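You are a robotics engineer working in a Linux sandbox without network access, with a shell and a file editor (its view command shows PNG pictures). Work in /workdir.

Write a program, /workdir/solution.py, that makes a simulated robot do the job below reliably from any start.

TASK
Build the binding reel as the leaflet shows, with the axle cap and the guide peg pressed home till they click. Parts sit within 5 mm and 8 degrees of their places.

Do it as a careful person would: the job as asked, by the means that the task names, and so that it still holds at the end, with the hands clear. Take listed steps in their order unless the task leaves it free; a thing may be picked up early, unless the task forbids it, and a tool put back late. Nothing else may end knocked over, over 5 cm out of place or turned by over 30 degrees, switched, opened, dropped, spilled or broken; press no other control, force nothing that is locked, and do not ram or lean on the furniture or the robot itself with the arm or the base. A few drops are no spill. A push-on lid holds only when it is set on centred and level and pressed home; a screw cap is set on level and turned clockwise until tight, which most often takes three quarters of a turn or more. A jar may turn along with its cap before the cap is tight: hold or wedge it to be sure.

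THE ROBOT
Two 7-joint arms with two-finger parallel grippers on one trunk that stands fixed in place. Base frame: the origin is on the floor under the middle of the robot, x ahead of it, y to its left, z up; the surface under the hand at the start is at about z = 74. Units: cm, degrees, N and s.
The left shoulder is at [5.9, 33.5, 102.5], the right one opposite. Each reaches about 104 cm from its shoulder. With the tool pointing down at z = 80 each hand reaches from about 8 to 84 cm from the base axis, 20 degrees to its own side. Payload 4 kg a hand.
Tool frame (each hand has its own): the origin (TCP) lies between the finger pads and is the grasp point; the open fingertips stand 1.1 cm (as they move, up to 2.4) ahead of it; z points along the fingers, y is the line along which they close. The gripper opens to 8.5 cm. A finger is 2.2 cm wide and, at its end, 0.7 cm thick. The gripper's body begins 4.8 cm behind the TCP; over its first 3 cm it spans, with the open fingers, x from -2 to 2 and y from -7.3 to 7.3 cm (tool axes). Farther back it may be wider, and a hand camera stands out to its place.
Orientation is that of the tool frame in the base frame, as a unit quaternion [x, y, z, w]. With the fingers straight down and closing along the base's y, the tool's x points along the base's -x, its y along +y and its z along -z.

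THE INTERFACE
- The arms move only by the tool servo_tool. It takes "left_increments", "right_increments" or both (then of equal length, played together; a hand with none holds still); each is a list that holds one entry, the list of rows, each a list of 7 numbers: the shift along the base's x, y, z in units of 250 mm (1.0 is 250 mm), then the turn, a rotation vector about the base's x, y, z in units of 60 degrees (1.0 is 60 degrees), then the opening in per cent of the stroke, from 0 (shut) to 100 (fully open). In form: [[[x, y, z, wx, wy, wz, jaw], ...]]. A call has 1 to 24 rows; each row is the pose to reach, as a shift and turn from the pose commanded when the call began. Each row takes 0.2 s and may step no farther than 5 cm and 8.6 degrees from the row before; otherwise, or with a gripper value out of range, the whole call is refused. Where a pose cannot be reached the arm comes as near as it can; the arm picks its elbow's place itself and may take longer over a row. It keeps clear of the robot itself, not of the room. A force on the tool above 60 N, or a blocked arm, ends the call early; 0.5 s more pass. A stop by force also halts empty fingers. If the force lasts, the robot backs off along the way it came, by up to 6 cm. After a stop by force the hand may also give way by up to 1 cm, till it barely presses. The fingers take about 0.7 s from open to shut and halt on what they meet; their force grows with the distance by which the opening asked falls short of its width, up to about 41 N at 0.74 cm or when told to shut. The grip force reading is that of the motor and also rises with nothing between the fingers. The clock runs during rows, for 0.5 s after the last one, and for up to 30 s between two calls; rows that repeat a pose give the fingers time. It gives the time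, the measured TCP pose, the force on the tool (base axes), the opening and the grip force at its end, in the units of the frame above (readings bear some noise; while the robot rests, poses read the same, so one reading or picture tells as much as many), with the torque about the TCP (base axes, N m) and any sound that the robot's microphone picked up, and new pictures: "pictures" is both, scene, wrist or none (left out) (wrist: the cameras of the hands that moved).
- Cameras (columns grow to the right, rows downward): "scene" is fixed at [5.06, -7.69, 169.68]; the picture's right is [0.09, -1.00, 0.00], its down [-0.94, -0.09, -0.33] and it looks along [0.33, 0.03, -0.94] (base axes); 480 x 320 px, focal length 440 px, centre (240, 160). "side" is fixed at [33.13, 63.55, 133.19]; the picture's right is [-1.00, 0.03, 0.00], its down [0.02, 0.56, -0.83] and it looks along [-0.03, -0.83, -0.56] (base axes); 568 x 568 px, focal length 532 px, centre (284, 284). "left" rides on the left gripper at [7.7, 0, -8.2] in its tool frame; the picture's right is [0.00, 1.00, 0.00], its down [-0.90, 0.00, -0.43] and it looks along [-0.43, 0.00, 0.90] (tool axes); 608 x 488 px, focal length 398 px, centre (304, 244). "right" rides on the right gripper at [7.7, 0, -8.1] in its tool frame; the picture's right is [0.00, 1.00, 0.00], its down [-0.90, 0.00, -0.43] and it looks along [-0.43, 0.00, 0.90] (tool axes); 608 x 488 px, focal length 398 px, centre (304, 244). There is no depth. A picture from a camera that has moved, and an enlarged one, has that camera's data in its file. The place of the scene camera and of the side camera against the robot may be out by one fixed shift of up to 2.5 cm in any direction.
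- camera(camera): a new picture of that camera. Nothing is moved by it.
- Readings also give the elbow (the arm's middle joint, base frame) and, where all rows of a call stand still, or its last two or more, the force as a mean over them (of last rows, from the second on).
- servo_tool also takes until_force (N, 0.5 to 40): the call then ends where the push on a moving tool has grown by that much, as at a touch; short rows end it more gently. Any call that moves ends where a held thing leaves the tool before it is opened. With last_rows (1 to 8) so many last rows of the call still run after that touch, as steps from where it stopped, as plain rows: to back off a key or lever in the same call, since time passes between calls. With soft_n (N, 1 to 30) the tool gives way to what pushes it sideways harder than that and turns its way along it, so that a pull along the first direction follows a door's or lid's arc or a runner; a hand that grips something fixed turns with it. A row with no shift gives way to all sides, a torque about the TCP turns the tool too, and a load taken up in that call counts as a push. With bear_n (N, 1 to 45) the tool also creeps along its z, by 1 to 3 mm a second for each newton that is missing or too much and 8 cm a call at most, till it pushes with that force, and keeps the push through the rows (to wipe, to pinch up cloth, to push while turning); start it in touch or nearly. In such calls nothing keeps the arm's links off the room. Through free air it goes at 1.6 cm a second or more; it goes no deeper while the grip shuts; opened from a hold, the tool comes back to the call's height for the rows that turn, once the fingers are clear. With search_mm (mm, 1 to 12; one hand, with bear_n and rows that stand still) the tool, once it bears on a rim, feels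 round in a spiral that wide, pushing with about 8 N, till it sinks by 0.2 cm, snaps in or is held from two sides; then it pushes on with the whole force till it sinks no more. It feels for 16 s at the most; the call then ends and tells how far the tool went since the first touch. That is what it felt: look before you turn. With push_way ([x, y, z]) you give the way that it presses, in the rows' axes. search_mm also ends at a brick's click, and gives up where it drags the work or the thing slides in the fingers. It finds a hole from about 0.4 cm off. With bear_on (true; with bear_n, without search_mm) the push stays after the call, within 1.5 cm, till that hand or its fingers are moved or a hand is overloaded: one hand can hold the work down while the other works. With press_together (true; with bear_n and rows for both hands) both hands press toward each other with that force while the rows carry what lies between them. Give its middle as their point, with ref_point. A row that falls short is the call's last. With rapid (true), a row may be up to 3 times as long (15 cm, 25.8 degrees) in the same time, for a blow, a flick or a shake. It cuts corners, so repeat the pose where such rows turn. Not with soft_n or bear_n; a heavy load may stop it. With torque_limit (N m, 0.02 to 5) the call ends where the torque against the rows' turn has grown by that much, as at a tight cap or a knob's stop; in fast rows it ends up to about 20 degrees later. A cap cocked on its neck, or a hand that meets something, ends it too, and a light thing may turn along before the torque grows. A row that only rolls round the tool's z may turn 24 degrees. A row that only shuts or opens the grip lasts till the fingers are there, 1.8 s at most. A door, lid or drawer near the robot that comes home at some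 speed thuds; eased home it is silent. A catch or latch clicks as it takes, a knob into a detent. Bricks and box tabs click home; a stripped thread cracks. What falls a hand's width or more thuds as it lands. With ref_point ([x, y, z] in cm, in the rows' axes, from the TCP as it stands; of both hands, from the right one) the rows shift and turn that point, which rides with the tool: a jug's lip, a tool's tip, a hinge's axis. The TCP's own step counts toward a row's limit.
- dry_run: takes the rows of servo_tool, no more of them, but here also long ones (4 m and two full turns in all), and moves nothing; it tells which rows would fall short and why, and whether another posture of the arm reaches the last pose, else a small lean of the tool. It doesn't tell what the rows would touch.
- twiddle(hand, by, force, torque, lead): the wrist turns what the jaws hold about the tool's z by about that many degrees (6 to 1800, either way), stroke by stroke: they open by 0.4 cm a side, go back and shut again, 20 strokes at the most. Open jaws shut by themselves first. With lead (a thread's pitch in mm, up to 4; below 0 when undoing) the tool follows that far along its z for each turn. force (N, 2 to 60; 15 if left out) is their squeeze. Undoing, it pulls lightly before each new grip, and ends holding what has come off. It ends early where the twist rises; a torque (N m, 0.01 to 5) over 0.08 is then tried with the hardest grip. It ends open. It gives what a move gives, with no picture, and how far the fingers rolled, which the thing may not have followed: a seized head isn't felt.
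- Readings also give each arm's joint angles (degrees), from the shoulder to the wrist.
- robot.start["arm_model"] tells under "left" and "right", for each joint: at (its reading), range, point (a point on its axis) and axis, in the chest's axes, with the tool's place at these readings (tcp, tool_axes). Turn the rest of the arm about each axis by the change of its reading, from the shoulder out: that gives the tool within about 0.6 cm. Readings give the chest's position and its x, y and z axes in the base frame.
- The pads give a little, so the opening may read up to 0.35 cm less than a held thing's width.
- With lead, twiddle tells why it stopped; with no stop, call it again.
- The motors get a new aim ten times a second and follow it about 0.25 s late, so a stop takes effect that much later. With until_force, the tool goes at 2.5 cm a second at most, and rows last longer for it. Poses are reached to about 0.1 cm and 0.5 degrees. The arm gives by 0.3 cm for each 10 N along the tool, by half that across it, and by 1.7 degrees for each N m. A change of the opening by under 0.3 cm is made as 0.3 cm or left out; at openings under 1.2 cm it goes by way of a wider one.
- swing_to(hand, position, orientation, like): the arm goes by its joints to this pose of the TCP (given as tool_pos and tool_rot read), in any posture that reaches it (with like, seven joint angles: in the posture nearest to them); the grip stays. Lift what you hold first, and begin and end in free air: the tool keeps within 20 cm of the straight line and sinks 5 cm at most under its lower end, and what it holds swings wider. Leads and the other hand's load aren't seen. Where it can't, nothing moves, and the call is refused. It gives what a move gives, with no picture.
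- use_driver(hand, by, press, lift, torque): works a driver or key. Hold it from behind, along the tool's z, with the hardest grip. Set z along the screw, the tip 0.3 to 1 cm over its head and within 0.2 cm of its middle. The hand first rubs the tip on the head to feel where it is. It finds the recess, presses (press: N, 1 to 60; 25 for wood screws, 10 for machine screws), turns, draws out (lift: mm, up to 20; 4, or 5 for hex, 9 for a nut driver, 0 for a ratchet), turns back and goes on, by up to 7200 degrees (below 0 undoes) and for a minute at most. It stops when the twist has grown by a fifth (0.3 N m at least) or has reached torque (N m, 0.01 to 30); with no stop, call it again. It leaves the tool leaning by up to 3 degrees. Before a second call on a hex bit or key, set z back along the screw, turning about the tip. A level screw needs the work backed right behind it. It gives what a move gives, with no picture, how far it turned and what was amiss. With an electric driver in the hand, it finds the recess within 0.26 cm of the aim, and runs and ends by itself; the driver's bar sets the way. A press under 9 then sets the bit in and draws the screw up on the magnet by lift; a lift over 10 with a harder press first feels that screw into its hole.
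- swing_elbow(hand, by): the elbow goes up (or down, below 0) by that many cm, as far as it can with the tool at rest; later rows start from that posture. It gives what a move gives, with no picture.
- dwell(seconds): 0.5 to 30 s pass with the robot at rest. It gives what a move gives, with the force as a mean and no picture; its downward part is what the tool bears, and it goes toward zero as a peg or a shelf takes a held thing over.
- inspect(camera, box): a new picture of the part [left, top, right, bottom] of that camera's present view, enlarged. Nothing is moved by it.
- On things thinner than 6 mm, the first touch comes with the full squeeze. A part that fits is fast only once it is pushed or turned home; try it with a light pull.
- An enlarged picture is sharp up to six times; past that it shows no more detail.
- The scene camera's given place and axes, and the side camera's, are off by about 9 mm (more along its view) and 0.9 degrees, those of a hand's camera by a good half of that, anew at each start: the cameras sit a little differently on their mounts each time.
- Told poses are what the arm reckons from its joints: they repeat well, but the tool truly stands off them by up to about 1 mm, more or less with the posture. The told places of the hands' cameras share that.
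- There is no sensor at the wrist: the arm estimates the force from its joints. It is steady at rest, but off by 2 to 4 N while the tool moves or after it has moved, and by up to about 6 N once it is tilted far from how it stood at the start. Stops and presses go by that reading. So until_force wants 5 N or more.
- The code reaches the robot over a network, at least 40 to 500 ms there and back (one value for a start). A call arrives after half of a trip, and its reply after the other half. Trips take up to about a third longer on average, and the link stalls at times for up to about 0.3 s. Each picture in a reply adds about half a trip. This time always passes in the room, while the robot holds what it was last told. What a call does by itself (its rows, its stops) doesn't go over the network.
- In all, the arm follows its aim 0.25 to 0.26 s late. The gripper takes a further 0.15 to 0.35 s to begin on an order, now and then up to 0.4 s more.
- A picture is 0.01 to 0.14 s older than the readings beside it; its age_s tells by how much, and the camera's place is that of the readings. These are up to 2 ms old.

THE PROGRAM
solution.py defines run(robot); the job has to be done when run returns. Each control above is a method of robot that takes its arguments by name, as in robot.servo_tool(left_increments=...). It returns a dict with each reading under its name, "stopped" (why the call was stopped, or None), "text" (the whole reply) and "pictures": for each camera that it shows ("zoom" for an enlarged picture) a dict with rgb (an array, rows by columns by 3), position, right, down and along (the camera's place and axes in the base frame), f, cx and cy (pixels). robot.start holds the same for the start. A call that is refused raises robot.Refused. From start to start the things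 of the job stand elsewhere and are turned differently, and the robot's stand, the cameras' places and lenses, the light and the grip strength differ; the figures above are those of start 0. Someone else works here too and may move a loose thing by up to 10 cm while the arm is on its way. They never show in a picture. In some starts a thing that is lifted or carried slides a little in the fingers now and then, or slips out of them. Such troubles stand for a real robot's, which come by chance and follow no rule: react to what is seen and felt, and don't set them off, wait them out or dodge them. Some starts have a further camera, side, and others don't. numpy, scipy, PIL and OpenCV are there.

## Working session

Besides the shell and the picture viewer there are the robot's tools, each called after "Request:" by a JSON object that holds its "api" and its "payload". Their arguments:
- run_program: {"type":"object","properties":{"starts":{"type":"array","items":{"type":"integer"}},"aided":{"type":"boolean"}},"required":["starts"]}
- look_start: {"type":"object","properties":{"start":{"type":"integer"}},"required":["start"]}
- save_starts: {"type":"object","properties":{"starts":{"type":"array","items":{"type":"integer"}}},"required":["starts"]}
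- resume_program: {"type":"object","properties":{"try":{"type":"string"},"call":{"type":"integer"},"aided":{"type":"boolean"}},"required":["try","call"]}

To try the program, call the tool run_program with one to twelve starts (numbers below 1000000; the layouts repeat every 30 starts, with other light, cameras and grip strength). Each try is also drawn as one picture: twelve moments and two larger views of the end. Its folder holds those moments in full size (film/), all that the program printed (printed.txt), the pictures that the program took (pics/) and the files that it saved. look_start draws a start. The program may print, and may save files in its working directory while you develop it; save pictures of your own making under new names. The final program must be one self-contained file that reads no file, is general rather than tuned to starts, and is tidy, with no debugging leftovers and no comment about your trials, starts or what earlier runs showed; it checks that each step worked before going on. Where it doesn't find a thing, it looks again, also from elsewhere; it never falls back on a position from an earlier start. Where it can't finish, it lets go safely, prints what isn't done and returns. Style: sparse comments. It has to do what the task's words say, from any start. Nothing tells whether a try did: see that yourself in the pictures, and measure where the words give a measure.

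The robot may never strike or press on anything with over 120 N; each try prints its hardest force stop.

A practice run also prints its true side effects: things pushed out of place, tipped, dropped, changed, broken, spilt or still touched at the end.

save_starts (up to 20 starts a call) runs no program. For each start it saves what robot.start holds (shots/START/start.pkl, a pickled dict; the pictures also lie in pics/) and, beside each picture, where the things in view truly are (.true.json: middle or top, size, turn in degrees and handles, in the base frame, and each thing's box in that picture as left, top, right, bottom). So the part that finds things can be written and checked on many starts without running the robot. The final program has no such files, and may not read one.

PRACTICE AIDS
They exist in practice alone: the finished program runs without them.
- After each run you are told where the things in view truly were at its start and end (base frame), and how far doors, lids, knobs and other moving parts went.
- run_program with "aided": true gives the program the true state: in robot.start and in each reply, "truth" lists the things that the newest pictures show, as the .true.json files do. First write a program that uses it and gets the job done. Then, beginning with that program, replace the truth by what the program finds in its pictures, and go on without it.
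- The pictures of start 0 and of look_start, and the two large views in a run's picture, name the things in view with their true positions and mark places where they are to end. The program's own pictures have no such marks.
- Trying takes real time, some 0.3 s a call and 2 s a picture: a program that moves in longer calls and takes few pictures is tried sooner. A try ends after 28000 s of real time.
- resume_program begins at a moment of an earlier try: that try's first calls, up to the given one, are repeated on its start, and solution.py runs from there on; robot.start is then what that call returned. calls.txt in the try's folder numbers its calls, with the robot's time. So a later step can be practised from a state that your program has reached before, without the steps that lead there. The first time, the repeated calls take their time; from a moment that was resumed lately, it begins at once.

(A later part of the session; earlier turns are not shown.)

```bash
cd /workdir; cat src/f_job.py
```

```text
# ---------------------------------------------------------------- the job

STACK = (5.63, 3.7, 1.77, .25)  # middles of disc, roll, disc and cap, from the axle's tip
TIP = np.vstack([slab(.8, (-.7, 0), (.7, 0)), slab(1.1, (-.8, -.3), (.8, -.3), (-1.45, -1.3), (1.45, -1.3))]) + Z * 2.4


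class Job(Handler):
    """Puts the parts together in the leaflet's order."""

    def __init__(self, robot):
        super().__init__(robot)
        self.order, self.done, self.spin, self.braced = [], set(), np.eye(4), False

    def seat(self, part):
        """Where a part belongs, as the parts before it really stand."""
        base, index = self.base.world(), self.order.index(part)
        if part.name == 'upright':
            return base @ pose((SLOTS[index], 0, .6))
        if part.name == 'peg':
            return base @ pose(PEG_HOLE - Z * 1.4) @ STAND_UP
        inner, outer = (put(upright.world(), Z * BORE_HEIGHT) for upright in self.order[:2])
        if part.name == 'axle':
            along = unit(outer - inner) if part.parent is self.base else base[:3, 0]
            if self.held and (part.world(self.tools)[:3, 3] - outer) @ along < -2.5:
                outer = inner + along * (SLOTS[1] - SLOTS[0])  # the outer upright may ride on the axle
            level = pose(turn=turn_onto(base[:3, 0], along)) @ base
            return moved(level, outer + along * (.75 - SHAFT) - level[:3, 3])
        axle = self.order[2].world()
        level = pose(turn=turn_onto(base[:3, 0], axle[:3, 0])) @ base
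        return moved(level, put(axle, X * (STACK[index - 3] - self.offset(self.order[2])[0])) - level[:3, 3])

    def stages(self, part):
        """The stages of going in; for parts on the axle, the aim is taken just off its tip."""
        stages = KINDS[part.name].stages
        if part not in self.order[3:7]:
            return stages
        mouth = STACK[self.order.index(part) - 3] + part.shape.corners[:, 0].max()
        return [(mouth + hover, inside) for hover, inside in stages]

    def offset(self, part):
        """How far the part is short of its seat, how far to the side, and how far turned."""
        kind, rel = KINDS[part.name], inv(self.seat(part)) @ part.world(self.tools)
        short = -rel[:3, 3] @ kind.way
        turn = angle(rel[:3, :3] @ kind.way, kind.way)
        if part.name == 'upright':
            turn = max(turn, 90 - abs(angle(rel[:3, 0], X) - 90))
        return short, norm(rel[:3, 3] + short * kind.way), turn

    def station(self, part, short):
        return self.carrying(self.seat(part) @ self.spin @ pose(-short * KINDS[part.name].way))

    def slack(self, pushed=0.):
        slack = {self.base: np.array([.12 + pushed, .12 + pushed / 3, 0, 0, 0, .4 + 2 * pushed])}
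        slack.update({body: np.array(PLAY[body.name]) for body in self.on(self.base)})
        for body in set(slack) & set(self.order[2:]):
            slack[body][0] += pushed
        if self.held:
            slack[self.held.frame] = IN_HAND
        return slack

    def focus(self, part, short):
        """The middle and size of what has to be seen while a part goes in."""
        P = self.seat(part) @ pose(-short * KINDS[part.name].way)
        centre, size = {'upright': (Z * 3.5, 7.5), 'axle': (X * 4.5, 9), 'disc': (X * 1.5, 6), 'roll': (X * 2, 6),
                        'cap': (X * 2, 5), 'peg': (-X * 2, 5.5)}[part.name]
        return put(P, centre), size

    def watch(self, part):
        """Sets the free hand where its camera best completes that of the working hand."""
        hand, other = self.held.hand, OTHER[self.held.hand]
        hovers = [hover for hover, _ in self.stages(part) if hover]
        visits = [self.station(part, short) for short in (hovers[0] + 1.5, hovers[-1], 0)]
        visits += [visits[-1] @ pose(-Z * 7)] + line(moved(self.tools[hand], Z * 3), moved(visits[0], Z * 3), 6, 90)
        across = np.eye(3) - np.outer(*[self.seat(part)[:3, :3] @ KINDS[part.name].way] * 2)
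        target = self.base if part.name in ('upright', 'peg') else self.order[0 if part.name == 'axle' else 2]

        def merit(T):
            doubts = []
            for hover in hovers:
                tools = {hand: self.station(part, hover), other: T}
                views = [self.imagine(h, tools, self.openings) for h in HANDS]
                fit = Fit(views, self.things, self.slack(), [part]).forecast()
                doubt = fit.doubt(part, target, part.world(tools)[:3, 3], tools)
                doubts.append(np.trace(across @ doubt @ across) + .2 * np.trace(doubt))
            return -np.log(max(doubts)) / 2

        self.set_jaw(other, 0)
        self.vantage(other, self.focus(part, np.mean(hovers))[0], 29, merit, visits)

    def centre(self, part):
        """Takes a part that has been put in to be in line with its seat."""
        seat = self.seat(part)
        rel = inv(seat) @ part.world()
        turn = Z * 180 * (rel[0, 0] < 0) if part.name == 'upright' else X * roll_of(rel)
        if part.name == 'axle' and abs(roll_of(rel)) > 25:
            turn = turn * 0  # the crank swings down
        sag = Z * {'axle': .05, 'disc': .1, 'roll': .15}.get(part.name, 0)
        short = max(self.offset(part)[0], -.15)
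        part.rest_on(self.base, seat @ pose(-short * KINDS[part.name].way - sag, turn))

    def measure(self, part, pushed=0.):
        """Fits the part and the assembly in pictures from both hands, if need be from other places."""
        centre, size = self.focus(part, self.offset(part)[0])
        views = [self.look(hand, centre, size) for hand in HANDS]
        for body in self.order:
            if body.parent is self.base:
                self.centre(body)
        for wider, tries, enough in ((1, 1, .8), (2, 3, GOOD), (3, 3, GOOD)):
            if wider == 3:
                self.unbrace()
                for hand in [OTHER[self.held.hand]] if self.held else HANDS:
                    views.append(self.regard(hand, put(part.world(self.tools), part.shape.skin[::8]), 28, views))
            slack = self.slack(pushed)
            starts = {frame: frame.local for frame in slack}
            for frame in (self.base, self.held.frame if self.held else part):
                slack[frame] = slack[frame] * wider
            fit = best_fit(views, self.things, slack, [part], (.25, .12, .05)[wider == 1:], tries)
            if (min(fit.quality[part] + .1 * (part.name == 'axle'), fit.quality[self.base]) > enough
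                    and fit.extent[part] > 1.5 * part.shape.radius):
                return self.offset(part)
            for frame, local in starts.items():
                frame.local = local
        raise Trouble(f'the {part.name} is not seen where it should be')

    def align(self, part, hover):
        kind, hand = KINDS[part.name], self.held.hand
        for attempt in range(4):
            if kind.seats is ROLLS:
                self.spin = spin(X, roll_of(inv(self.seat(part)) @ part.world(self.tools)))
            self.settle(hand, self.station(part, hover), part.world({hand: np.eye(4)})[:3, 3], self.way(part), kind.fine * .7)
            short, aside, turn = self.measure(part)
            if max(aside, turn / 20, abs(short - hover) / 5) < kind.fine * (1.2 + attempt / 3):
                return

    def way(self, part):
        return self.seat(part)[:3, :3] @ KINDS[part.name].way

    def insert(self, part):
        hand, grip, stages = self.held.hand, self.held.grip, self.stages(part)
        self.watch(part)
        if not self.refit(self.base, [self.look(OTHER[hand])], .1):
            raise Trouble('the base is not where it was')
        self.carry(self.seat(part) @ self.spin @ pose(-(stages[0][0] + 1.8) * KINDS[part.name].way))
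        self.watch(part)
        self.measure(part, .1)
        for hover, inside in stages:
            inside = max(inside, grip.short)
            for attempt in range(4):
                if attempt:
                    self.watch(part)
                if hover:
                    self.align(part, hover)
                if part in self.order[3:7]:
                    self.brace([self.station(part, 0), self.station(part, 0) @ pose(-Z * 7)])
                began = self.offset(part)[0]
                if self.advance(part, inside) < inside + max(.42 * (began - inside), .35):
                    break
                self.shift(hand, -self.way(part) * max((hover or began) + .2 - self.offset(part)[0], .5), .5)
                self.unbrace()
            else:
                raise Trouble(f'the {part.name} does not go in')
        if part.name == 'cap':
            self.brace([self.tools[hand]])
        if part.name in ('cap', 'peg'):
            self.snap(part, hand)
        short = .4 * (not self.clicked) if part.name in ('cap', 'peg') else self.offset(part)[0]
        self.release()
        self.assume(part, short)
        self.unbrace()

    def brace(self, visits=()):
        """Sets the right hand against the crank, so that the axle cannot be pushed out."""
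        if self.braced:
            return
        axle = self.order[2]
        way, stroke = self.way(axle), max(self.offset(axle)[0], 0)
        self.reach_for(['right'], axle, way, stroke, visits)
        self.shift('right', way * (stroke + .25), .15, until_force=8)
        self.assume(axle, 0)
        self.braced = True

    def unbrace(self):
        if self.braced:
            self.braced = False
            self.back_off('right', self.way(self.order[2]))

    def back_off(self, hand, way):
        away = moved(self.tools[hand], -way * 1.5)
        self.follow(hand, line(self.tools[hand], away, 2) + line(away, away @ pose(-Z * 5), 2))

    def advance(self, part, inside):
        """Moves the held part straight in; gives how far it is then short of home."""
        hand, way = self.held.hand, self.way(part)
        stroke = self.offset(part)[0] - inside
        if way[2] > -.5:
            if self.shift(hand, way * min(stroke, 1.2), .15, until_force=8) and stroke > 1.2:
                self.shift(hand, way * (self.offset(part)[0] - inside), .3, until_force=8)
            return self.measure(part, .1 if self.braced else .5)[0]
        self.shift(hand, way * (stroke + .1), .12, until_force=7)
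        if self.offset(part)[0] > inside + .5:
            self.servo({hand: [self.tools[hand]]}, bear_n=10, search_mm=3)
            if self.offset(part)[0] < stroke + inside - .5:
                self.shift(hand, way * max(self.offset(part)[0] - inside + .1, 0), .12, until_force=7)
        return self.measure(part)[0]

    def reach_for(self, hands, part, way, stroke, visits=()):
        """Brings a hand's shut fingertips to 0.3 cm off a part, to push it that way; gives the hand."""
        point = part.world()[:3, 3] + self.seat(part)[:3, :3] @ {
            'upright': Z * 11.2, 'axle': X * 13.55, 'disc': (-.32, 0, 1.6), 'roll': (-1.6, 0, 1.4), 'cap': -X,
            'peg': -X * 7.2}[part.name]
        if way[2] < -.5:
            poses = [downward(azimuth, lean) for azimuth in range(0, 360, 30) for lean in (0, 15, -15)]
        else:
            heading = np.degrees(np.arctan2(-way[1], -way[0]))
            poses = [spin(way, tilt) @ downward(heading, lean) @ spin(Z, roll)
                     for lean, roll, tilt in product((10, 20, 28, 45), range(0, 360, 90), (0, 15, -15))]
        itself, options = [(part.shape, part.world(self.tools), 0)], []
        for hand in hands:
            things = self.obstacles([part]) + [item for T in visits for item in self.loaded(OTHER[hand], T, 1.5)]
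            for T in poses:
                ahead = put(T, TIP) @ way
                T = moved(T, point - put(T, TIP[ahead > ahead.max() - .02].mean(0)))
                if self.strain(hand, T) < 4 and clearance(hand_at(moved(T, -way * .8), 0), itself, .6) > .5:
                    gap = min(clearance(hand_at(moved(T, way * d), 0), things, 2.5) for d in (-2, 0, stroke))
                    room = min([clearance(hand_at(T, 0), self.loaded(OTHER[hand], V), 6) for V in visits] + [6])
                    if gap > .1:
                        options.append((self.strain(hand, T) - 2 * min(gap, .6) - room / 4 + hands.index(hand), hand, T))
        if not options:
            raise Trouble(f'the {part.name} cannot be reached for a push')
        _, hand, T = min(options, key=lambda option: option[0])
        self.set_jaw(hand, 0)
        self.travel(hand, moved(T, -way * 2))
        self.settle(hand, moved(T, -way * .3), Z * 2, way, .07)
        return hand

    def push_home(self, part):
        hands = sorted(HANDS, key=lambda hand: hand != KINDS[part.name].hand)
        way, stroke = self.way(part), self.offset(part)[0]
        if part in self.order[3:7]:
            hands = hands[:1]
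            self.brace([moved(downward(0, 0), self.middle(part))])
        hand = self.reach_for(hands, part, way, stroke)
        if part.name in ('cap', 'peg'):
            self.snap(part, hand, .3)
        else:
            self.shift(hand, way * (stroke + .4), .15, until_force=10)
        self.assume(part, 0)
        self.back_off(hand, way)
        self.unbrace()

    def snap(self, part, hand, gap=0.):
        """Presses the cap or the peg straight on till it clicks; a bracing hand presses back as much."""
        way, stroke = self.way(part), max(self.offset(part)[0], 0) + gap
        ways = {hand: way, 'right': -way} if self.braced else {hand: way}
        began, rest, aims, force = self.tools, self.forces, dict(self.tools), 0
        for _ in range(45):
            goals = {}
            for h, push in ways.items():
                now = self.tools[h]
                ahead = (now - began[h])[:3, 3] @ push + .18 * (h == hand or force > 4)
                goals[h] = between(now, moved(began[h], push * ahead), .75)
                aims[h] = likewise(aims[h], now, goals[h])
            home = self.clicked
            self.servo({h: [goal] * 2 for h, goal in goals.items()})
            force = max((rest[h] - self.forces[h]) @ ways[h] for h in ways)
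            closed = sum((self.tools[h] - began[h])[:3, 3] @ ways[h] for h in ways)
            if home or self.stopped or force > 48 or closed > stroke + .45:
                break
        if not self.stopped:
            slack = {h: likewise(self.tools[h], aims[h], self.tools[h]) for h in ways}
            self.servo({h: [between(self.tools[h], slack[h], k / 4) for k in range(1, 5)] for h in ways})

    def assume(self, part, short):
        part.rest_on(self.base, moved(part.world(), self.way(part) * (self.offset(part)[0] - short)))

    def secure(self, part):
        """Checks a part that has been put in, and pushes it the rest of the way."""
        for _ in range(4):
            short = self.measure(part, .1)[0]
            if short < KINDS[part.name].home + .2 * self.clicked and (self.clicked or part.name not in ('cap', 'peg')):
                return
            self.push_home(part)
        raise Trouble(f'the {part.name} is not home')

    def fetch(self, part):
        """Grips a part so that it can go in; if no grip does, lays it another way instead."""
        kind, hover = KINDS[part.name], self.stages(part)[0][0]
        seats, strokes = [self.seat(part) @ turn for turn in kind.seats], (0, hover / 2, hover + 1.8)
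        plan = self.plan(part, part.world(), seats, strokes)
        if plan:
            self.take(part, plan)
            self.spin, self.clicked = kind.seats[plan.after], False
            return
        free = self.free_poses(part)
        for goals in ([T for T in free if self.plan(part, T, seats, strokes)], free):
            plan = self.plan(part, part.world(), goals, ())
            if plan:
                self.take(part, plan)
                self.set_down(goals[plan.after])
                break
        else:
            self.nudge(part)
        raise Trouble(f'the {part.name} lay awkwardly')

    def set_base(self):
        """Brings the base to the middle of the board, with its slots to the right."""
        distance, turn = apart(self.base.local, WORK_PLACE)
        if distance < 6 and turn < 15:
            return
        goal = self.board.local @ WORK_PLACE
        plan = self.plan(self.base, self.base.world(), [goal], (0,))
        if not plan:
            raise Trouble('there is no grip on the base')
        self.take(self.base, plan)
        self.set_down(goal)
        if not self.refit(self.base, [self.look(plan.hand)], .6):
            raise Trouble('the base is not where it was set down')

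    def mount(self, part):
        if not self.held and not self.on(self.base):
            self.set_base()
        if not self.held and part.parent is not self.base:
            self.fetch(part)
        if self.held:
            self.insert(part)
        self.secure(part)

    def review(self, part):
        """Looks the board over, and finds out anew where the holders, the base and the part are."""
        loose = not self.held and part.parent not in self.things
        views = self.overlook(put(self.board.local, grid((-28, 29, 8), (-13, 14, 13), (2, 3))), 46)
        things, self.things = self.things, [body for body in self.things if body is not part or not loose]
        for stand in self.on(self.board):
            if not self.refit(stand, views, .4):
                self.hunt_stand(stand, views)
        self.things = things
        if not self.held:
            holder, place = self.packed[part]
            self.find(part, views, [part.world(), holder.world() @ place, self.seat(part)])
            short, aside, turn = self.offset(part)
            if short < self.stages(part)[-1 - (part.name == 'axle')][0] - .6 and aside < .7 and turn < 25:
                part.rest_on(self.base, part.world())
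            elif norm(self.middle(part) - put(holder.world() @ place, part.shape.middle)) < .6:
                part.rest_on(holder, part.world())

    def free_hands(self, keep):
        """Draws the hands out of the work; a held part is put back, unless it may be kept and sits well."""
        if self.held:
            hand, part = self.held.hand, self.held.part
            self.read(self.robot.dwell(seconds=1))
            if self.emptied() or self.clicked:
                self.release()
            elif part is not self.base:
                short, aside, _ = self.offset(part)
                if aside < 1.5 and short < self.stages(part)[0][0] + 1:
                    self.shift(hand, -self.way(part) * (self.stages(part)[0][0] + 1.8 - short), .4, until_force=15)
        self.unbrace()
        if self.held and not (keep and self.held.part is not self.base and self.grip_is_good()):
            self.put_back()
        for hand in HANDS:
            if not self.holds(hand):
                self.park(hand)

    def misfits(self):
        """Looks the whole reel over; gives the parts that do not seem to be in their places."""
        views = self.overlook(put(self.base.world(), grid((-7, 12, 3), (-6, 7, 4), (3, 14, 5))), 32)
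        fit = best_fit(views, self.things, self.slack(.1))
        return [part for part in self.order if max(self.offset(part)[:2]) > .45 or self.offset(part)[2] > 7
                or (fit.quality[part] < .4 and fit.extent[part] > 2 * part.shape.radius)]

    def persist(self, part):
        """Mounts a part; after each setback, takes stock and goes on from there."""
        self.setbacks, self.clicked = 0, part in self.done
        self.done -= {part}
        while part not in self.done:
            try:
                if self.setbacks:
                    self.free_hands(keep=self.setbacks % 2)
                    self.review(part)
                self.mount(part)
                self.done.add(part)
            except Exception as trouble:
                self.setbacks += 1
                if self.setbacks > 11:
                    raise
                print(f'Trying again: {trouble}')

    def build(self):
        self.survey()
        uprights, axle, discs, roll, cap, peg = ([b for b in self.things if b.name == name]
                                                 for name in ('upright', 'axle', 'disc', 'roll', 'cap', 'peg'))
        self.order = uprights + axle + discs[:1] + roll + discs[1:] + cap + peg
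        self.assemble()

    def assemble(self):
        for part in self.order[len(self.done):]:
            self.persist(part)
        for part in self.misfits():
            self.persist(part)


def run(robot):
    job = Job(robot)
    try:
        job.build()
        print('The reel is built.')
    except Exception as trouble:
        missing = [part.name for part in job.order if part not in job.done]
        print(f'Stopped: {trouble}. Not fitted:', ', '.join(missing) or ('none' if job.order else 'all parts'))
    for _ in range(3):
        try:
            return job.free_hands(keep=False)
        except Exception as trouble:
            print(f'The hands are not clear: {trouble}')
```

```bash
cd /workdir; cat src/b_vision.py; cat dev/wrap.py dev/stub.py; cat solution.py
```

```text
# ---------------------------------------------------------------- the hands' shape

def finger_reach(opening):
    return 2.4 - 1.3 * (opening / 8.5) ** 2


def slab(half, *outline):
    return np.array([[x, y, z] for x in (-half, half) for y, z in outline])


@lru_cache(None)
def fingers(opening):
    w, e = opening / 2, finger_reach(opening)
    pad = np.vstack([slab(1.1, (w, e - .3), (w + .8, e - .3), (w + 1.45, e - 1.3), (w + 1.45, e - 3.75), (w, e - 3.75)),
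                     slab(.8, (w, e), (w + .7, e))])
    link = slab(1.35, (w + .2, e - 3.75), (w + 1.9, e - 3.4), (w + 3.2, e - 5), (w / 2 + 4.9, -8.7), (3.5, -9))
    knuckle = slab(1.95, (w + .2, e - 4.3), (w + .8, e - 3.85), (w + 1.4, e - 4.5), (2, -8), (.7, -7.5))
    return Shape([(part * [1, s, 1], BLACK) for s in (-1, 1) for part in (pad, link, knuckle)], pitch=9, grain=.5)


WRIST = Shape([(np.vstack([slab(1.6, (-3.8, -6.3), (3.8, -6.3)), put(STAND_UP, lathe((10, 3.8), (14, 3.8), n=12))]), BLACK),
               (put(STAND_UP, lathe((14, 4.7), (35, 4.9), n=12)), BLACK),
               (put(pose((7.7, 0, -8.15), Y * -25.5), box(3, 4.6, 2.7, z=-2.9)), BLACK),
               (box(5, 2, 2, 6, 0, -13), BLACK)], pitch=9, grain=1.2)
CAMERA = pose((7.7, 0, -8.15), Y * -25.5) @ spin(Z, 90)


# ---------------------------------------------------------------- seeing

# Per colour: mean and spread of its warmth and of its tint toward magenta.
COLOURS = np.array([[-.265, .005, .06, .035], [.2, .01, .06, .035], [.175, -.055, .055, .025], [-.22, -.28, .09, .11],
                    [.28, .155, .06, .045], [.47, .42, .13, .13], [0, -.01, .08, .035]])


class Lens:
    """What is learnt about a hand's camera: how it sits on its mount, and its colour cast."""

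    def __init__(self):
        self.local, self.cast = np.eye(4), np.zeros(2)


class View:
    """One picture, with the hands as they stood when it was taken."""

    def __init__(self, picture, lens, hand, tools, openings):
        self.rgb, self.lens, self.hand = picture['rgb'], lens, hand
        self.tools, self.openings = dict(tools), dict(openings)
        self.f, self.centre = picture['f'], np.array([picture['cx'], picture['cy']]) - .5
        self.size = np.array(self.rgb.shape[1::-1])
        axes = np.array([picture[k] for k in ('right', 'down', 'along')]).T
        self.told = pose(picture['position'], Rotation.from_matrix(axes).as_rotvec(degrees=True))
        self.local = np.eye(4)
        self.cache = {}

    def world(self):
        return self.told @ self.lens.local @ self.local

    def project(self, points):
        q = put(inv(self.world()), points)
        return q[..., :2] / np.maximum(q[..., 2:], .1) * self.f + self.centre, q[..., 2]

    def smooth(self, blur):
        if blur not in self.cache:
            self.cache[blur] = cv2.GaussianBlur(self.rgb.astype(np.float32), (0, 0), blur)
        return self.cache[blur]

    def chroma(self, rgb):
        return np.log(rgb + 2) @ np.float32([[.5, .5], [0, -1], [-.5, .5]]) - self.lens.cast

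    def likeness(self, rgb, colours):
        """0 to 1: how well each row of pixels may be of that row's colour."""
        model = COLOURS[colours][:, None]
        return 1 / (1 + (((self.chroma(rgb) - model[..., :2]) / model[..., 2:]) ** 2).sum(-1) ** 3 / 900)

    def shares(self):
        """For each pixel, the odds of each colour; black counts as none."""
        rgb = self.smooth(1.2)
        off = (((self.chroma(rgb)[..., None, :] - COLOURS[:, :2]) / COLOURS[:, 2:]) ** 2).sum(-1)
        odds = (1 + off / 6) ** -4 / np.sqrt(COLOURS[:, 2:].prod(1))
        return odds / odds.sum(-1, keepdims=True) * np.clip(rgb.max(-1, keepdims=True) / 15 - 2, 0, 1)

    def mask(self, things):
        mask = np.zeros(self.rgb.shape[:2], np.uint8)
        for shape, T in things:
            for hull in shape.hulls:
                uv, depth = self.project(put(T, hull))
                if depth.max() > 2:
                    cv2.fillConvexPoly(mask, cv2.convexHull(uv.round().astype(np.int32)), 1)
        return cv2.dilate(mask, np.ones((3, 3))) > 0

    def blockers(self, bodies):
        found = [(b.shape, b.world(self.tools), -.03) for b in bodies]
        for hand, tool in self.tools.items():
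            found.append((fingers(round(self.openings[hand], 1)), tool, .12))
            if hand != self.hand:
                found.append((WRIST, tool, .5))
        return found

    def shows(self, points, bodies):
        uv, depth = self.project(points)
        seen = (depth > 3) & (uv > 4).all(1) & (uv < self.size - 5).all(1)
        eye = self.world()[:3, 3]
        for shape, T, grow in self.blockers(bodies):
            if seen.any():
                back = inv(T)
                seen[seen] = ~shape.hides(put(back, points[seen]), put(back, eye), grow)
        return seen


def motion(T, points):
    """How points move with a shift (cm) and a turn (degrees) of the frame T in its own axes."""
    axes = T[:3, :3].T
    swing = np.cross(axes, (points - T[:3, 3])[:, None]) * np.pi / 180
    return np.concatenate([np.broadcast_to(axes, swing.shape), swing], 1)


class Fit:
    """Moves bodies and views within their given slack till their edges lie on those in the pictures."""

    BINS = 16

    def __init__(self, views, bodies, slack, marks=(), view_slack=(.08, .12)):
        self.views, self.bodies = views, bodies
        self.shown = list(dict.fromkeys([b for b in slack if getattr(b, 'shape', None)] + list(marks)))
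        slack = {**slack, **{v: np.repeat(view_slack, 3) for v in views}}
        self.frames = list(slack)
        self.slack = np.array([np.broadcast_to(slack[f], 6) for f in self.frames], float)
        for view in views:
            view.local = np.eye(4)
        self.starts = [f.local for f in self.frames]
        self.x = np.zeros(self.slack.shape)

    def apply(self):
        for frame, start, step in zip(self.frames, self.starts, self.x * self.slack):
            frame.local = start @ pose(step[:3], step[3:])

    def rates(self, body, points, tools):
        rates = np.zeros((len(points), len(self.frames), 6, 3))
        for link in body.chain():
            if link in self.frames:
                rates[:, self.frames.index(link)] = motion(link.world(tools), points)
        return rates

    def outline(self, view, limit):
        """Visible edge points: pixel, normal, pixels per cm, rates, colour, rim or crease, weight, owner."""
        camera = view.world()
        eye, parts = camera[:3, 3], []
        for index, body in enumerate(self.shown):
            T, e = body.world(view.tools), body.shape.edges
            sight = unit(put(inv(T), eye) - e[:, :3])
            a, b = (e[:, 6:9] * sight).sum(1), (e[:, 9:12] * sight).sum(1)
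            rim = a * b < 0
            e = np.c_[e, rim][rim | ((np.minimum(a, b) > .08) & (e[:, 15] > 0))]
            parts.append(np.c_[put(T, e[:, :3]), e[:, 3:6] @ T[:3, :3].T, e[:, 12:15] @ T[:3, :3].T,
                               e[:, 16:], np.full(len(e), index)])
        e = np.vstack(parts)
        e = e[view.shows(e[:, :3], self.bodies)]
        uv, depth = view.project(e[:, :3])
        along = (view.project(e[:, :3] + e[:, 3:6] * .01)[0] - uv) * 100
        normal = unit(along)[:, ::-1] * [1, -1]
        normal *= np.where(((view.project(e[:, :3] + e[:, 6:9] * .01)[0] - uv) * normal).sum(1) < 0, -1, 1)[:, None]
        weight = norm(along, axis=1) * depth / view.f * e[:, 10] * (.7 + .3 * e[:, 11])
        owner = e[:, 12].astype(int)
        keep = np.zeros(len(e), bool)
        for index in np.unique(owner):
            mine = np.flatnonzero(owner == index)
            stride = len(mine) // limit + 1
            keep[mine[::stride]] = True
            weight[mine] *= stride
        e, uv, depth, normal, weight, owner = (v[keep] for v in (e, uv, depth, normal, weight, owner))
        slope = np.c_[normal * view.f, -((uv - view.centre) * normal).sum(1)] / depth[:, None] @ camera[:3, :3].T
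        rates = np.zeros((len(e), len(self.frames), 6, 3))
        for index in np.unique(owner):
            rates[owner == index] = self.rates(self.shown[index], e[owner == index, :3], view.tools)
        for frame in (view, view.lens):
            if frame in self.frames:
                rates[:, self.frames.index(frame)] = -motion(camera, e[:, :3])
        rates = np.einsum('nfkd,nd->nfk', rates, slope) * self.slack
        return uv, normal, view.f / depth, rates, e[:, 9].astype(int), e[:, 11], weight, owner

    def measure(self, grain, limit):
        """Edge evidence across each outline point, in bins of about `grain` cm."""
        rows = []
        for view in self.views:
            uv, normal, scale, rates, colour, rim, weight, owner = self.outline(view, limit)
            if not len(uv):
                continue
            step = max(.8, grain * np.median(scale))
            across = np.arange(-self.BINS - 3, self.BINS + 4)[:, None, None] * step * normal[:, None, None]
            aside = np.arange(-2, 3)[:, None] * max(1.5, min(step, 3)) * (normal[:, ::-1] * [1, -1])[:, None, None]
            grid = (uv[:, None, None] + across + aside).astype(np.float32).reshape(len(uv), -1, 2)
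            rgb = cv2.remap(view.smooth(round(max(.7, .45 * step), 1)), grid, None, cv2.INTER_LINEAR,
                            borderMode=cv2.BORDER_REPLICATE).reshape(len(uv), -1, 5, 3).mean(2)
            jump = norm(rgb[:, 4:-2] - rgb[:, 2:-4], axis=2) / 20
            contrast = jump ** 2 * 200 / (rgb[:, 4:-2] + rgb[:, 2:-4] + 10).mean(2)
            like = view.likeness(rgb, colour)
            inside, outside = np.maximum(like[:, :-6], like[:, 1:-5]), np.minimum(like[:, 6:], like[:, 5:-1])
            apart = 1 - .5 * outside * (rim * (colour > WOOD))[:, None]
            evidence = contrast / (contrast + .5) * (.25 + .75 * inside) * apart
            rows.append((jump, evidence, rates / step, weight, owner, np.median(scale) / step + 0 * weight))
        return [np.concatenate(column) for column in zip(*rows)]

    def search(self, grain, spread):
        """Random search, frame by frame, for the offsets with the most evidence."""
        found = self.measure(grain, 120)
        if not found:
            return
        jump, evidence, rates, weight = found[:4]
        crest = jump / (cv2.dilate(jump, np.ones((1, 5))) + 1e-6)
        table = cv2.GaussianBlur(evidence * crest ** 2, (5, 1), .8) * weight[:, None]
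        offset = np.full(len(table), self.BINS + .5)
        for k in range(len(self.frames)):
            mine = np.flatnonzero(abs(rates[:, k]).sum(1) > 1e-6)
            if not len(mine):
                continue
            effect = rates[mine, k]
            sizes, axes = np.linalg.eigh(effect.T @ (effect * weight[mine, None]) / weight[mine].sum())
            sigma = np.minimum(spread, self.BINS / 2.2 / np.sqrt(abs(sizes) + 1e-9))
            floor = np.minimum(sigma * .3, .5 / np.sqrt(abs(sizes) + 1e-9))
            elite = np.zeros((1, 6))
            for count, shrink in ((1500, 1), (800, .4), (500, .2), (300, .1), (200, 0)):
                noise = RNG.normal(size=(count, 6)) * np.maximum(sigma * shrink, floor) @ axes.T * (self.slack[k] > 0)
                tries = np.vstack([elite, elite[RNG.integers(len(elite), size=count)] + noise])
                bins = np.clip(offset[mine] + tries @ effect.T, 0, 2 * self.BINS).astype(int)
                score = table[mine, bins].sum(1) - .15 * ((self.x[k] + tries) ** 2).sum(1)
                elite = tries[np.argsort(-score)[:count // 30]]
            self.x[k] += elite[0]
            offset += rates[:, k] @ elite[0]
        self.apply()

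    def polish(self, grain, window):
        """A robust least-squares step toward the nearest edges; also rates how well each body fits."""
        found = self.measure(grain, 250)
        self.quality, self.extent = ({b: 0. for b in self.shown} for _ in range(2))
        self.cover = np.eye(self.x.size)
        if not found:
            return
        jump, evidence, rates, weight, owner, scale = found
        left, mid, right = jump[:, :-2], jump[:, 1:-1], jump[:, 2:]
        spot = np.arange(1 - self.BINS, self.BINS) + np.clip(.5 * (left - right) / (left - 2 * mid + right - 1e-6), -.5, .5)
        peaks = evidence[:, 1:-1] * np.minimum(mid, 4) ** .3 * (mid >= np.maximum(left, right))
        rates, rows = rates.reshape(len(rates), -1), np.arange(len(rates))
        noise = np.hypot(.5, .025 * scale)
        step = np.zeros(self.x.size)
        for width in (window, window * .7, window * .5):
            pull = np.exp(-.5 * ((spot - (rates @ step)[:, None]) / (width * noise[:, None])) ** 2)
            best = (peaks * pull).argmax(1)
            trust = evidence[rows, best + 1] * pull[rows, best] * weight / noise ** 2
            self.cover = inv(rates.T @ (rates * trust[:, None]) + np.eye(self.x.size))
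            step = self.cover @ (rates.T @ (trust * spot[rows, best]) - self.x.ravel())
        self.x += step.reshape(-1, 6)
        self.apply()
        close = abs(spot - (rates @ step)[:, None]) < 2.5 * noise[:, None]
        match = np.minimum(2 * (evidence[:, 1:-1] * (peaks > 0) * close).max(1), 1)
        for index in np.unique(owner):
            self.extent[self.shown[index]] = weight[owner == index].sum()
            self.quality[self.shown[index]] = np.average(match[owner == index], weights=weight[owner == index] + 1e-9)

    def run(self, grains=(.12, .05)):
        for k, grain in enumerate(grains):
            self.search(grain, 1 if k == 0 else .5)
        for grain, window in ((.04, 4), (.025, 4), (.02, 3)):
            self.polish(grain, window)
        self.score = sum(self.quality[b] * self.extent[b] ** .5 for b in self.shown) - .01 * (self.x ** 2).sum()
        return self

    def forecast(self):
        """How sure the fit would be, judged without the pictures."""
        sure = np.eye(self.x.size)
        for view in self.views:
            _, _, scale, rates, _, _, weight, _ = self.outline(view, 80)
            rates = rates.reshape(len(rates), self.x.size)
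            sure += rates.T @ (rates * (.5 * weight / (.25 + (.025 * scale) ** 2))[:, None])
        self.cover = inv(sure)
        return self

    def doubt(self, body, target, point, tools):
        """Covariance of the offset between two bodies at a point."""
        point = np.array([point])
        rates = (self.rates(body, point, tools) - self.rates(target, point, tools))[0] * self.slack[..., None]
        rates = rates.reshape(-1, 3)
        return rates.T @ self.cover @ rates


def best_fit(views, bodies, slack, marks=(), grains=(.12, .05), tries=2):
    """The best of several fits from the same beginning."""
    starts, fits = {frame: frame.local for frame in slack}, []
    for _ in range(tries):
        for frame, local in starts.items():
            frame.local = local
        fits.append(Fit(views, bodies, slack, marks).run(grains))
    best = max(fits, key=lambda fit: fit.score)
    best.apply()
    return best


class Hunt:
    """Looks for a shape by its colours, where no known body explains them."""
< truncated lines 301-305 >
...in[chosen] - shape.middle), shape.tints[chosen]
        colours, self.layer = np.unique(tints, return_inverse=True)
        for view in views:
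            odds = view.shares()
            hands = view.mask([(shape, T) for shape, T, _ in view.blockers([])])
            cover = view.mask([(b.shape, b.world(view.tools)) for b in known if b.name != 'base'])
            layers = []
            for colour in colours:
                vote = 2 * odds[..., colour] - 1
                alike = view.mask([(b.shape, b.world(view.tools)) for b in known if colour in b.shape.tints])
                if board and colour in (WOOD, BROWN):
                    alike |= ~view.mask([(board.shape, board.world())])
                vote = np.where(alike, np.minimum(vote, .1), vote)
                vote = np.where(cover, np.maximum(vote, -.15), vote)
                layers.append(cv2.copyMakeBorder(np.where(hands, 0, vote), 1, 1, 1, 1, cv2.BORDER_CONSTANT, value=0))
            self.maps.append(np.float32(layers))

    def votes(self, points, layer):
        total = 0
        for view, maps in zip(self.views, self.maps):
            u, v = np.moveaxis(np.clip(view.project(points)[0] + 1.5, 0, view.size + 1).astype(int), -1, 0)
            total = total + maps[layer, v, u]
        return total / len(self.views)

    def score(self, poses):
        return np.concatenate([self.votes(put(part, self.points), self.layer).mean(1)
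                               for part in np.array_split(poses, len(poses) // 2000 + 1)])

    def shaken(self, poses, shift, turn):
        """The poses with random shifts, and turns about their middles, in the room's axes."""
        middles = put(poses, [self.shape.middle])[:, 0]
        turns = Rotation.from_rotvec(RNG.normal(size=middles.shape) * turn, degrees=True).as_matrix()
        poses = poses.copy()
        poses[:, :3, :3] = turns @ poses[:, :3, :3]
        poses[:, :3, 3] = middles + RNG.normal(size=middles.shape) * shift - poses[:, :3, :3] @ self.shape.middle
        return poses

    def climb(self, poses, shift, turn, count, score=None):
        """Improves the best few unlike poses by random steps; gives (score, pose), best first."""
        score = score or self.score
        order, found = poses[np.argsort(-score(poses))[:1500]], []
        for _ in range(count):
            if not len(order):
                break
            best = order[:1]
            apart = norm(put(order, self.points[:12]) - put(best, self.points[:12]), axis=2).mean(1)
            order = order[apart > .3 * self.shape.radius]
            for scale in (1, .8, .6, .45, .3, .2, .12):
                tries = self.shaken(best[RNG.integers(len(best), size=200)], scale * shift, scale * turn)
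                tries = np.concatenate([best, tries])
                scores = score(tries)
                best = tries[np.argsort(-scores)[:6]]
            found.append((scores.max(), best[0]))
        return sorted(found, key=lambda item: -item[0])

    def on_level(self, near, reach, turn, count=2, score=None):
        """Poses of the shape slid and turned on the level it stands on."""
        poses = np.repeat(near[None], 9000, 0)
        poses[:, :2, 3] += RNG.uniform(-reach, reach, (len(poses), 2))
        turns = Rotation.from_rotvec(RNG.uniform(-turn, turn, (len(poses), 1)) * Z, degrees=True)
        poses[:, :3, :3] = turns.as_matrix() @ near[:3, :3]
        return self.climb(poses, np.array([1, 1, 0]), 6 * Z, count, score)

    def anywhere(self, cells, lying, level, count=3):
        """Poses of the shape at any tilt near the level, through those cells of space that show its colours."""
        chosen = RNG.integers(len(self.points), size=16000)
        turns = Rotation.from_rotvec(RNG.uniform(0, 360, (len(chosen), 1)) * Z, degrees=True).as_matrix()
        poses = np.array(lying)[RNG.integers(len(lying), size=len(chosen))]
        poses[:, :3, :3] = turns @ poses[:, :3, :3]
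        poses[::3, :3, :3] = Rotation.from_quat(RNG.normal(size=(len(poses[::3]), 4))).as_matrix()
        poses[:, :3, 3] = -np.einsum('nij,nj->ni', poses[:, :3, :3], self.points[chosen])
        for layer in np.unique(self.layer):
            mine = self.layer[chosen] == layer
            poses[mine, :3, 3] += RNG.choice(cells[np.argsort(-self.votes(cells, layer))[:400]], mine.sum())

        def score(poses):
            lowest = (poses[:, 2, :3] @ self.points.T).min(1) + poses[:, 2, 3]
            return self.score(poses) - .03 * abs(lowest - level) - .3 * np.maximum(level - 1 - lowest, 0)

        return self.climb(poses, .7, 10, count, score)
"""dev wrapper: logs calls, fits and overlays. Output -> trace.txt, fits/*.jpg, log.pkl"""
import sys,os,time,pickle,traceback,glob
sys.path.insert(0,'/workdir/dev')
import lib
from lib import *
np.set_printoptions(precision=2,suppress=True,linewidth=200)
def six(T): return np.r_[T[:3,3],turn_of(T)]
class Log:
    def __init__(s,robot):
        s._r=robot; s.start=robot.start; s.Refused=robot.Refused; s.n=0; s.t=0; s.truth={}; s.hook=None
    def __getattr__(s,n):
        def f(**k):
            if s.hook: k=s.hook(n,k) or k
            s.n+=1
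            r=getattr(s._r,n)(**k); s.t=r.get('t',s.t); s.last=r
            if n=='dry_run' and 'would fall' in r['text']: say('   dry:',r['text'][:140])
            if r.get('truth'): s.truth=r['truth']
            if r.get('stopped'): say('   stop:',r['stopped'][:110])
            if r.get('heard'): say('   heard:',r['heard'])
            if 'search_mm' in k: say('   search:',r['text'][:200].replace('\n',' | '))
            return r
        return f
F=None; ROB=None; JOB=None; DEPTH=0; NFIT=0
def say(*a):
    print('%4d %6.1f'%(ROB.n,ROB.t),' '*DEPTH,*a,file=F,flush=True)
def overlay(fit):
    ims=[]
    for v in fit.views:
        uv=fit.outline(v,9999)[0]; im=v.rgb.copy()
        for p in uv: cv2.circle(im,tuple((p*16).round().astype(int)),9,(255,0,255),-1,cv2.LINE_AA,4)
        ims.append(cv2.resize(im,(608,488)))
    while len(ims)>2 and len(ims)%4: ims.append(ims[0]*0)
    return np.hstack(ims) if len(ims)<=2 else cv2.resize(np.vstack([np.hstack(ims[i:i+4]) for i in range(0,len(ims),4)]),None,fx=.6,fy=.6,interpolation=cv2.INTER_AREA)
def short(a):
    if isinstance(a,Body): return a.name
    if isinstance(a,np.ndarray) and a.shape==(4,4):
        L=inv(JOB.board.local)@a; return 'P%s lean%.0f cam%.0f'%(L[:3,3].round(1),angle(a[:3,2],-Z),yaw_of(L))
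    if isinstance(a,Plan): return 'plan(%s c%.1f w%.1f)'%(a.hand,a.grip.cost,a.grip.width)
    if isinstance(a,(float,np.floating)): return '%.2f'%a
    if isinstance(a,tuple): return '('+' '.join(map(short,a))+')'
    if isinstance(a,list) or callable(a) or isinstance(a,np.ndarray) and a.size>3: return '.'
    return str(a)
def trace(cls,name,enter=True):
    old=getattr(cls,name)
    def f(self,*a,**k):
        global DEPTH
        t=time.process_time()
        if enter: say(name,*map(short,a))
        DEPTH+=1
        try: r=old(self,*a,**k)
        finally: DEPTH-=1
        if r is not None or not enter: say(name,*(() if enter else map(short,a)),'->',short(r),'cpu%.1f'%(time.process_time()-t))
        return r
    setattr(cls,name,f)
def patch():
    run0=Fit.run
    def frun(self,*a,**k):
        global NFIT
        pre=[f.local for f in self.frames]
        r=run0(self,*a,**k); NFIT+=1
        q=' '.join('%s:%.2f/%.0f'%(b.name[:7],self.quality[b],self.extent[b]) for b in self.shown if self.extent[b]>0)
        mv=' '.join('%s%s'%(getattr(f,'name','lens')[:6],(x*s).round(2)) for f,x,s in zip(self.frames,self.x,self.slack) if not isinstance(f,View) and (abs(x*s)[:3].max()>.12 or abs(x*s)[3:].max()>1.2))
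        say('fit#%d'%NFIT,q,'|',mv)
        cv2.imwrite('fits/%03d.jpg'%NFIT,overlay(self)[...,::-1],[1,88])
        return r
    Fit.run=frun
    for n in ('survey','mount','fetch','take','insert','watch','align','advance','secure','push_home','snap','release','set_base','park','hunt_stand','reach_for','brace','free_hands','find','review','set_down','put_back','carry','nudge','misfits'):
        if hasattr(Job,n): trace(Job,n)
    for n in ('measure','plan','find_board','refit','grip_is_good','trace'): trace(Job,n,False)
    tr0=Job.travel
    def travel(self,hand,goal,*a):
        t=time.process_time(); t0=ROB.t
        try: tr0(self,hand,goal,*a)
        finally: say('travel',hand,short(goal),'j',self.joints[hand].round().astype(int),'elbow y %.0f'%(self.elbows[hand][1]-self.board.local[1,3]),'%.0fs cpu%.1f'%(ROB.t-t0,time.process_time()-t))
    Job.travel=travel
    sv0=Job.servo
    def servo(self,paths,**o):
        sv0(self,paths,**o)
        if sys._getframe(1).f_code.co_name=='snap' or o:
            B=inv(self.base.world(self.tools)) if self.things else np.eye(4)
            say('  servo',o,*['%s %s F%s'%(h[0],put(B,self.tools[h][:3,3]),(B[:3,:3]@self.forces[h]).round(0)) for h in paths])
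    Job.servo=servo
    sj0=Job.set_jaw
    def set_jaw(self,hand,o):
        c=abs(self.jaws[hand]-o)>.05; sj0(self,hand,o)
        if c and self.openings[hand]>o+.3: say('  jaw',hand,'%.2f -> %.2f'%(o,self.openings[hand]))
    Job.set_jaw=set_jaw
    st0=Job.settle
    def settle(self,hand,goal,point,way,within):
        seq=[]; c0=self.call
        def call(n,**k):
            c0(n,**k); now=self.tools[hand]; seq.append('%s/%.1f'%(((put(now,point)-put(goal,point))*100).round().astype(int),apart(now,goal)[1]))
        self.call=call
        try: st0(self,hand,goal,point,way,within)
        finally: del self.call; say('  settle',len(seq),seq[-1:])
    Job.settle=settle
    fo0=Job.follow
    def follow(self,hand,path,**o):
        j0=self.joints[hand]
        try: return fo0(self,hand,path,**o)
        except Trouble:
            if 'fell short' not in str(sys.exc_info()[1]): raise
            say('follow failed: from',j0,'to',short(path[-1]),self.posture(hand,path[-1])[0].round(),'at',short(self.tools[hand]),self.joints[hand],'other',short(self.tools[OTHER[hand]]))
            if os.environ.get('DRY',1):
                k=int(np.argmin([sum(apart(T,self.tools[hand])) for T in path])); rest=path[k:k+12]; now=self.tools[hand]
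                r=ROB.dry_run(**{hand+'_increments':[[np.r_[(T-now)[:3,3]/25,turn_of(T@inv(now))/60,0].tolist() for T in rest]]}); say('dry',{a:b for a,b in r.items() if a!='text'},r['text'][:500])
            raise
    Job.follow=follow
    def keep(self):
        if os.path.isdir('fits'): pickle.dump(({k:v for k,v in self.__dict__.items() if k!='robot'},ROB.start),open('fits/state%d.pkl'%ROB.n,'wb'))
    for n in ('mount','free_hands'):
        def g(self,*a,_f=getattr(Job,n),**k):
            keep(self); return _f(self,*a,**k)
        setattr(Job,n,g)
    fi0=Job.find
    def find(self,part,*a):
        try: fi0(self,part,*a)
        finally:
            T=part.world(); say('found',part.name,self.middle(part).round(2),'x',T[:3,0].round(2),'z',T[:3,2].round(2),'| truth',[(t['centre'],t['yaw'],t['tilt']) for t in (ROB.truth or []) if t['name'].endswith(part.name)])
    Job.find=find
    init0=Job.__init__
    def init(self,robot):
        global JOB
        JOB=self; init0(self,robot)
    Job.__init__=init
    mf=Job.misfits
    def misfits(self):
        r=mf(self); say('misfits',[p.name for p in r],*[p.name[:4]+short(self.offset(p)) for p in self.order]); return r
    Job.misfits=misfits
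    import builtins
    def pr(*a):
        e=sys.exc_info()[1]
        if e is not None and not isinstance(e,Trouble): say('BUG',traceback.format_exc()); builtins.print('BUG',traceback.format_exc()[-300:])
        builtins.print(*a)
    lib.print=pr
    ti=Trouble.__init__
    def tinit(self,*a):
        Exception.__init__(self,*a); say('!!',type(self).__name__,*a)
    Trouble.__init__=tinit
def drops(plan):
    """plan: {index in order: share of the onward way}: the fingers let go there, once"""
    def extra(w):
        tr=Job.travel
        def travel(self,hand,goal,*a):
            k=self.order.index(self.held.part) if a and self.held.part in self.order else None
            if k in plan:
                up,on=self.route(hand,goal) or ([],[]); share=plan.pop(k)
                self.follow(hand,up+on[:int(round(share*len(on)))]); say('INJECT drop',self.held.part.name,short(self.held.part.world(self.tools)))
                ROB.servo_tool(**{hand+'_increments':[[[0]*6+[min(100,(self.held.grip.width+1.2)/.085)]]]})
                self.servo({hand:[self.tools[hand]]})
            tr(self,hand,goal,*a)
        Job.travel=travel
    return extra
def main(robot,extra=None,state=None,upto=8):
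    global F,ROB
    os.makedirs('fits',exist_ok=True); F=open('trace.txt','w'); ROB=Log(robot); patch()
    if extra: extra(sys.modules[__name__])
    if state:
        run,n=state; d,ROB.start=pickle.load(open(glob.glob(f'/workdir/runs/{run}*/fits/state{n}.pkl')[0],'rb')); ROB.n=n
        def build(self):
            self.__dict__.update(d); self.done=set(self.done); self.read(robot.start); self.assemble()
        Job.build=build
    m0=Job.mount
    def mount(self,part):
        if len(self.done)>=upto and upto<8: raise SystemExit
        m0(self,part)
    Job.mount=mount
    t=time.time()
    try: lib.run(ROB)
    except SystemExit: pass
    except Exception: say(traceback.format_exc()); print(traceback.format_exc()[-600:])
    print('calls',ROB.n,'t %.0f'%ROB.t,'real %.0f'%(time.time()-t),'cpu %.0f'%time.process_time(),'done',len(JOB.done))
def start_number(robot):
    """dev only: which of the saved starts this is"""
    for f in glob.glob('/workdir/shots/*/start.pkl'):
        if pickle.load(open(f,'rb'))['left_tool_pos']==robot.start['left_tool_pos']: return int(f.split('/')[-2])
def topple(plan):
    """plan: {index: (x, y, tilt axis, angle)}: carries the part there on the board, tilts it and lets go, once"""
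    def extra(w):
        ca=Job.carry
        def carry(self,goal):
            k=self.order.index(self.held.part) if self.held.part in self.order else None
            if k in plan:
                x,y,axis,ang,floor=plan.pop(k); part=self.held.part; hand=self.held.hand
                L=inv(self.board.local)@part.world(self.tools); L=spin(axis,ang)@moved(L,-put(L,part.shape.middle)); L=moved(L,(x,y,floor+1-put(L,part.shape.corners)[:,2].min()))
                self.travel(hand,self.carrying(self.board.local@L)); say('INJECT drop',part.name,short(part.world(self.tools)))
                b=-self.tools[hand][:3,2]/25; self.read(ROB.servo_tool(**{hand+'_increments':[[[0]*6+[min(100,(self.held.grip.width+3)/.085)]]*4+[[*(b*k).tolist(),0,0,0,min(100,(self.held.grip.width+3)/.085)] for k in range(1,9)]]}))
                self.servo({hand:[self.tools[hand]]})
            ca(self,goal)
        Job.carry=carry
    return extra
import sys; sys.path.insert(0,'/workdir/dev')
import wrap
def run(robot): wrap.main(robot)
import sys; sys.path.insert(0,'/workdir/dev')
import wrap
from lib import *
def run(robot): wrap.main(robot,None,('030_start51',319),upto=6)
```

```bash
cd /workdir; cat /tmp/p.py; for d in runs/0[12]*_* runs/03*; do n=$(grep -c "Trying again" $d/printed.txt 2>/dev/null); [ "$n" != "0" ] && echo "$d: $(grep 'Trying again' $d/printed.txt | sort | uniq -c | tr '\n' ';' | cut -c1-260)"; done; cat dev/mockall.sh
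```

```text
import re
def sub(f,a,b,n=1):
    s=open(f).read(); assert s.count(a)>=1,(f,a); assert n==0 or s.count(a)==n,(f,a,s.count(a)); open(f,'w').write(s.replace(a,b))
runs/025_start10:       1 Trying again: the axle is not seen where it should be;      1 Trying again: the axle slipped from the fingers;      2 Trying again: the disc slipped from the fingers;      1 Trying again: the roll slipped from the fingers;
runs/025_start11:       1 Trying again: the cap slipped from the fingers;      1 Trying again: the right hand fell short of its way. ;      5 Trying again: the right hand fell short of its way. stopped in row 2 (right hand): the arm was blocked (forearm on something outside); t
runs/025_start13:       1 Trying again: the cap slipped from the fingers;      6 Trying again: the left hand has no free way;      1 Trying again: the peg slipped from the fingers;      1 Trying again: the roll slipped from the fingers;      1 Trying again: the upright slipped 
runs/025_start14:       1 Trying again: the axle slipped from the fingers;      1 Trying again: the cap slipped from the fingers;      1 Trying again: the peg slipped from the fingers;
runs/025_start15:       1 Trying again: the disc slipped from the fingers;
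runs/025_start6:       1 Trying again: the upright slipped from the fingers;
runs/025_start9:       7 Trying again: the axle cannot be reached for a push;      2 Trying again: the axle slipped from the fingers;      2 Trying again: the upright slipped from the fingers;
runs/029_start14:       1 Trying again: the disc slipped from the fingers;      1 Trying again: the disc was not gripped;
runs/030_start50:       2 Trying again: the axle does not go in;      3 Trying again: the base is not where it was;      6 Trying again: the right hand has no free way;
runs/030_start51:       2 Trying again: the disc slipped from the fingers;      2 Trying again: the disc was not gripped;
cd /workdir; export OMP_NUM_THREADS=1 OPENBLAS_NUM_THREADS=1; (python3 dev/mock.py $(seq 0 14) > /tmp/a.txt 2>&1 &  sleep 2; python3 dev/mock.py $(seq 15 29) > /tmp/b.txt 2>&1; wait); cat /tmp/a.txt /tmp/b.txt | cut -c1-150 | grep -v "done 8"; grep -h "plan .*->" /tmp/mock?.txt /tmp/mock??.txt | awk '{print $4,$(NF-3),$(NF-2),$(NF-1)}' | sort | uniq -c;  grep -c park /tmp/mock?.txt | tr '\n' ' '
```

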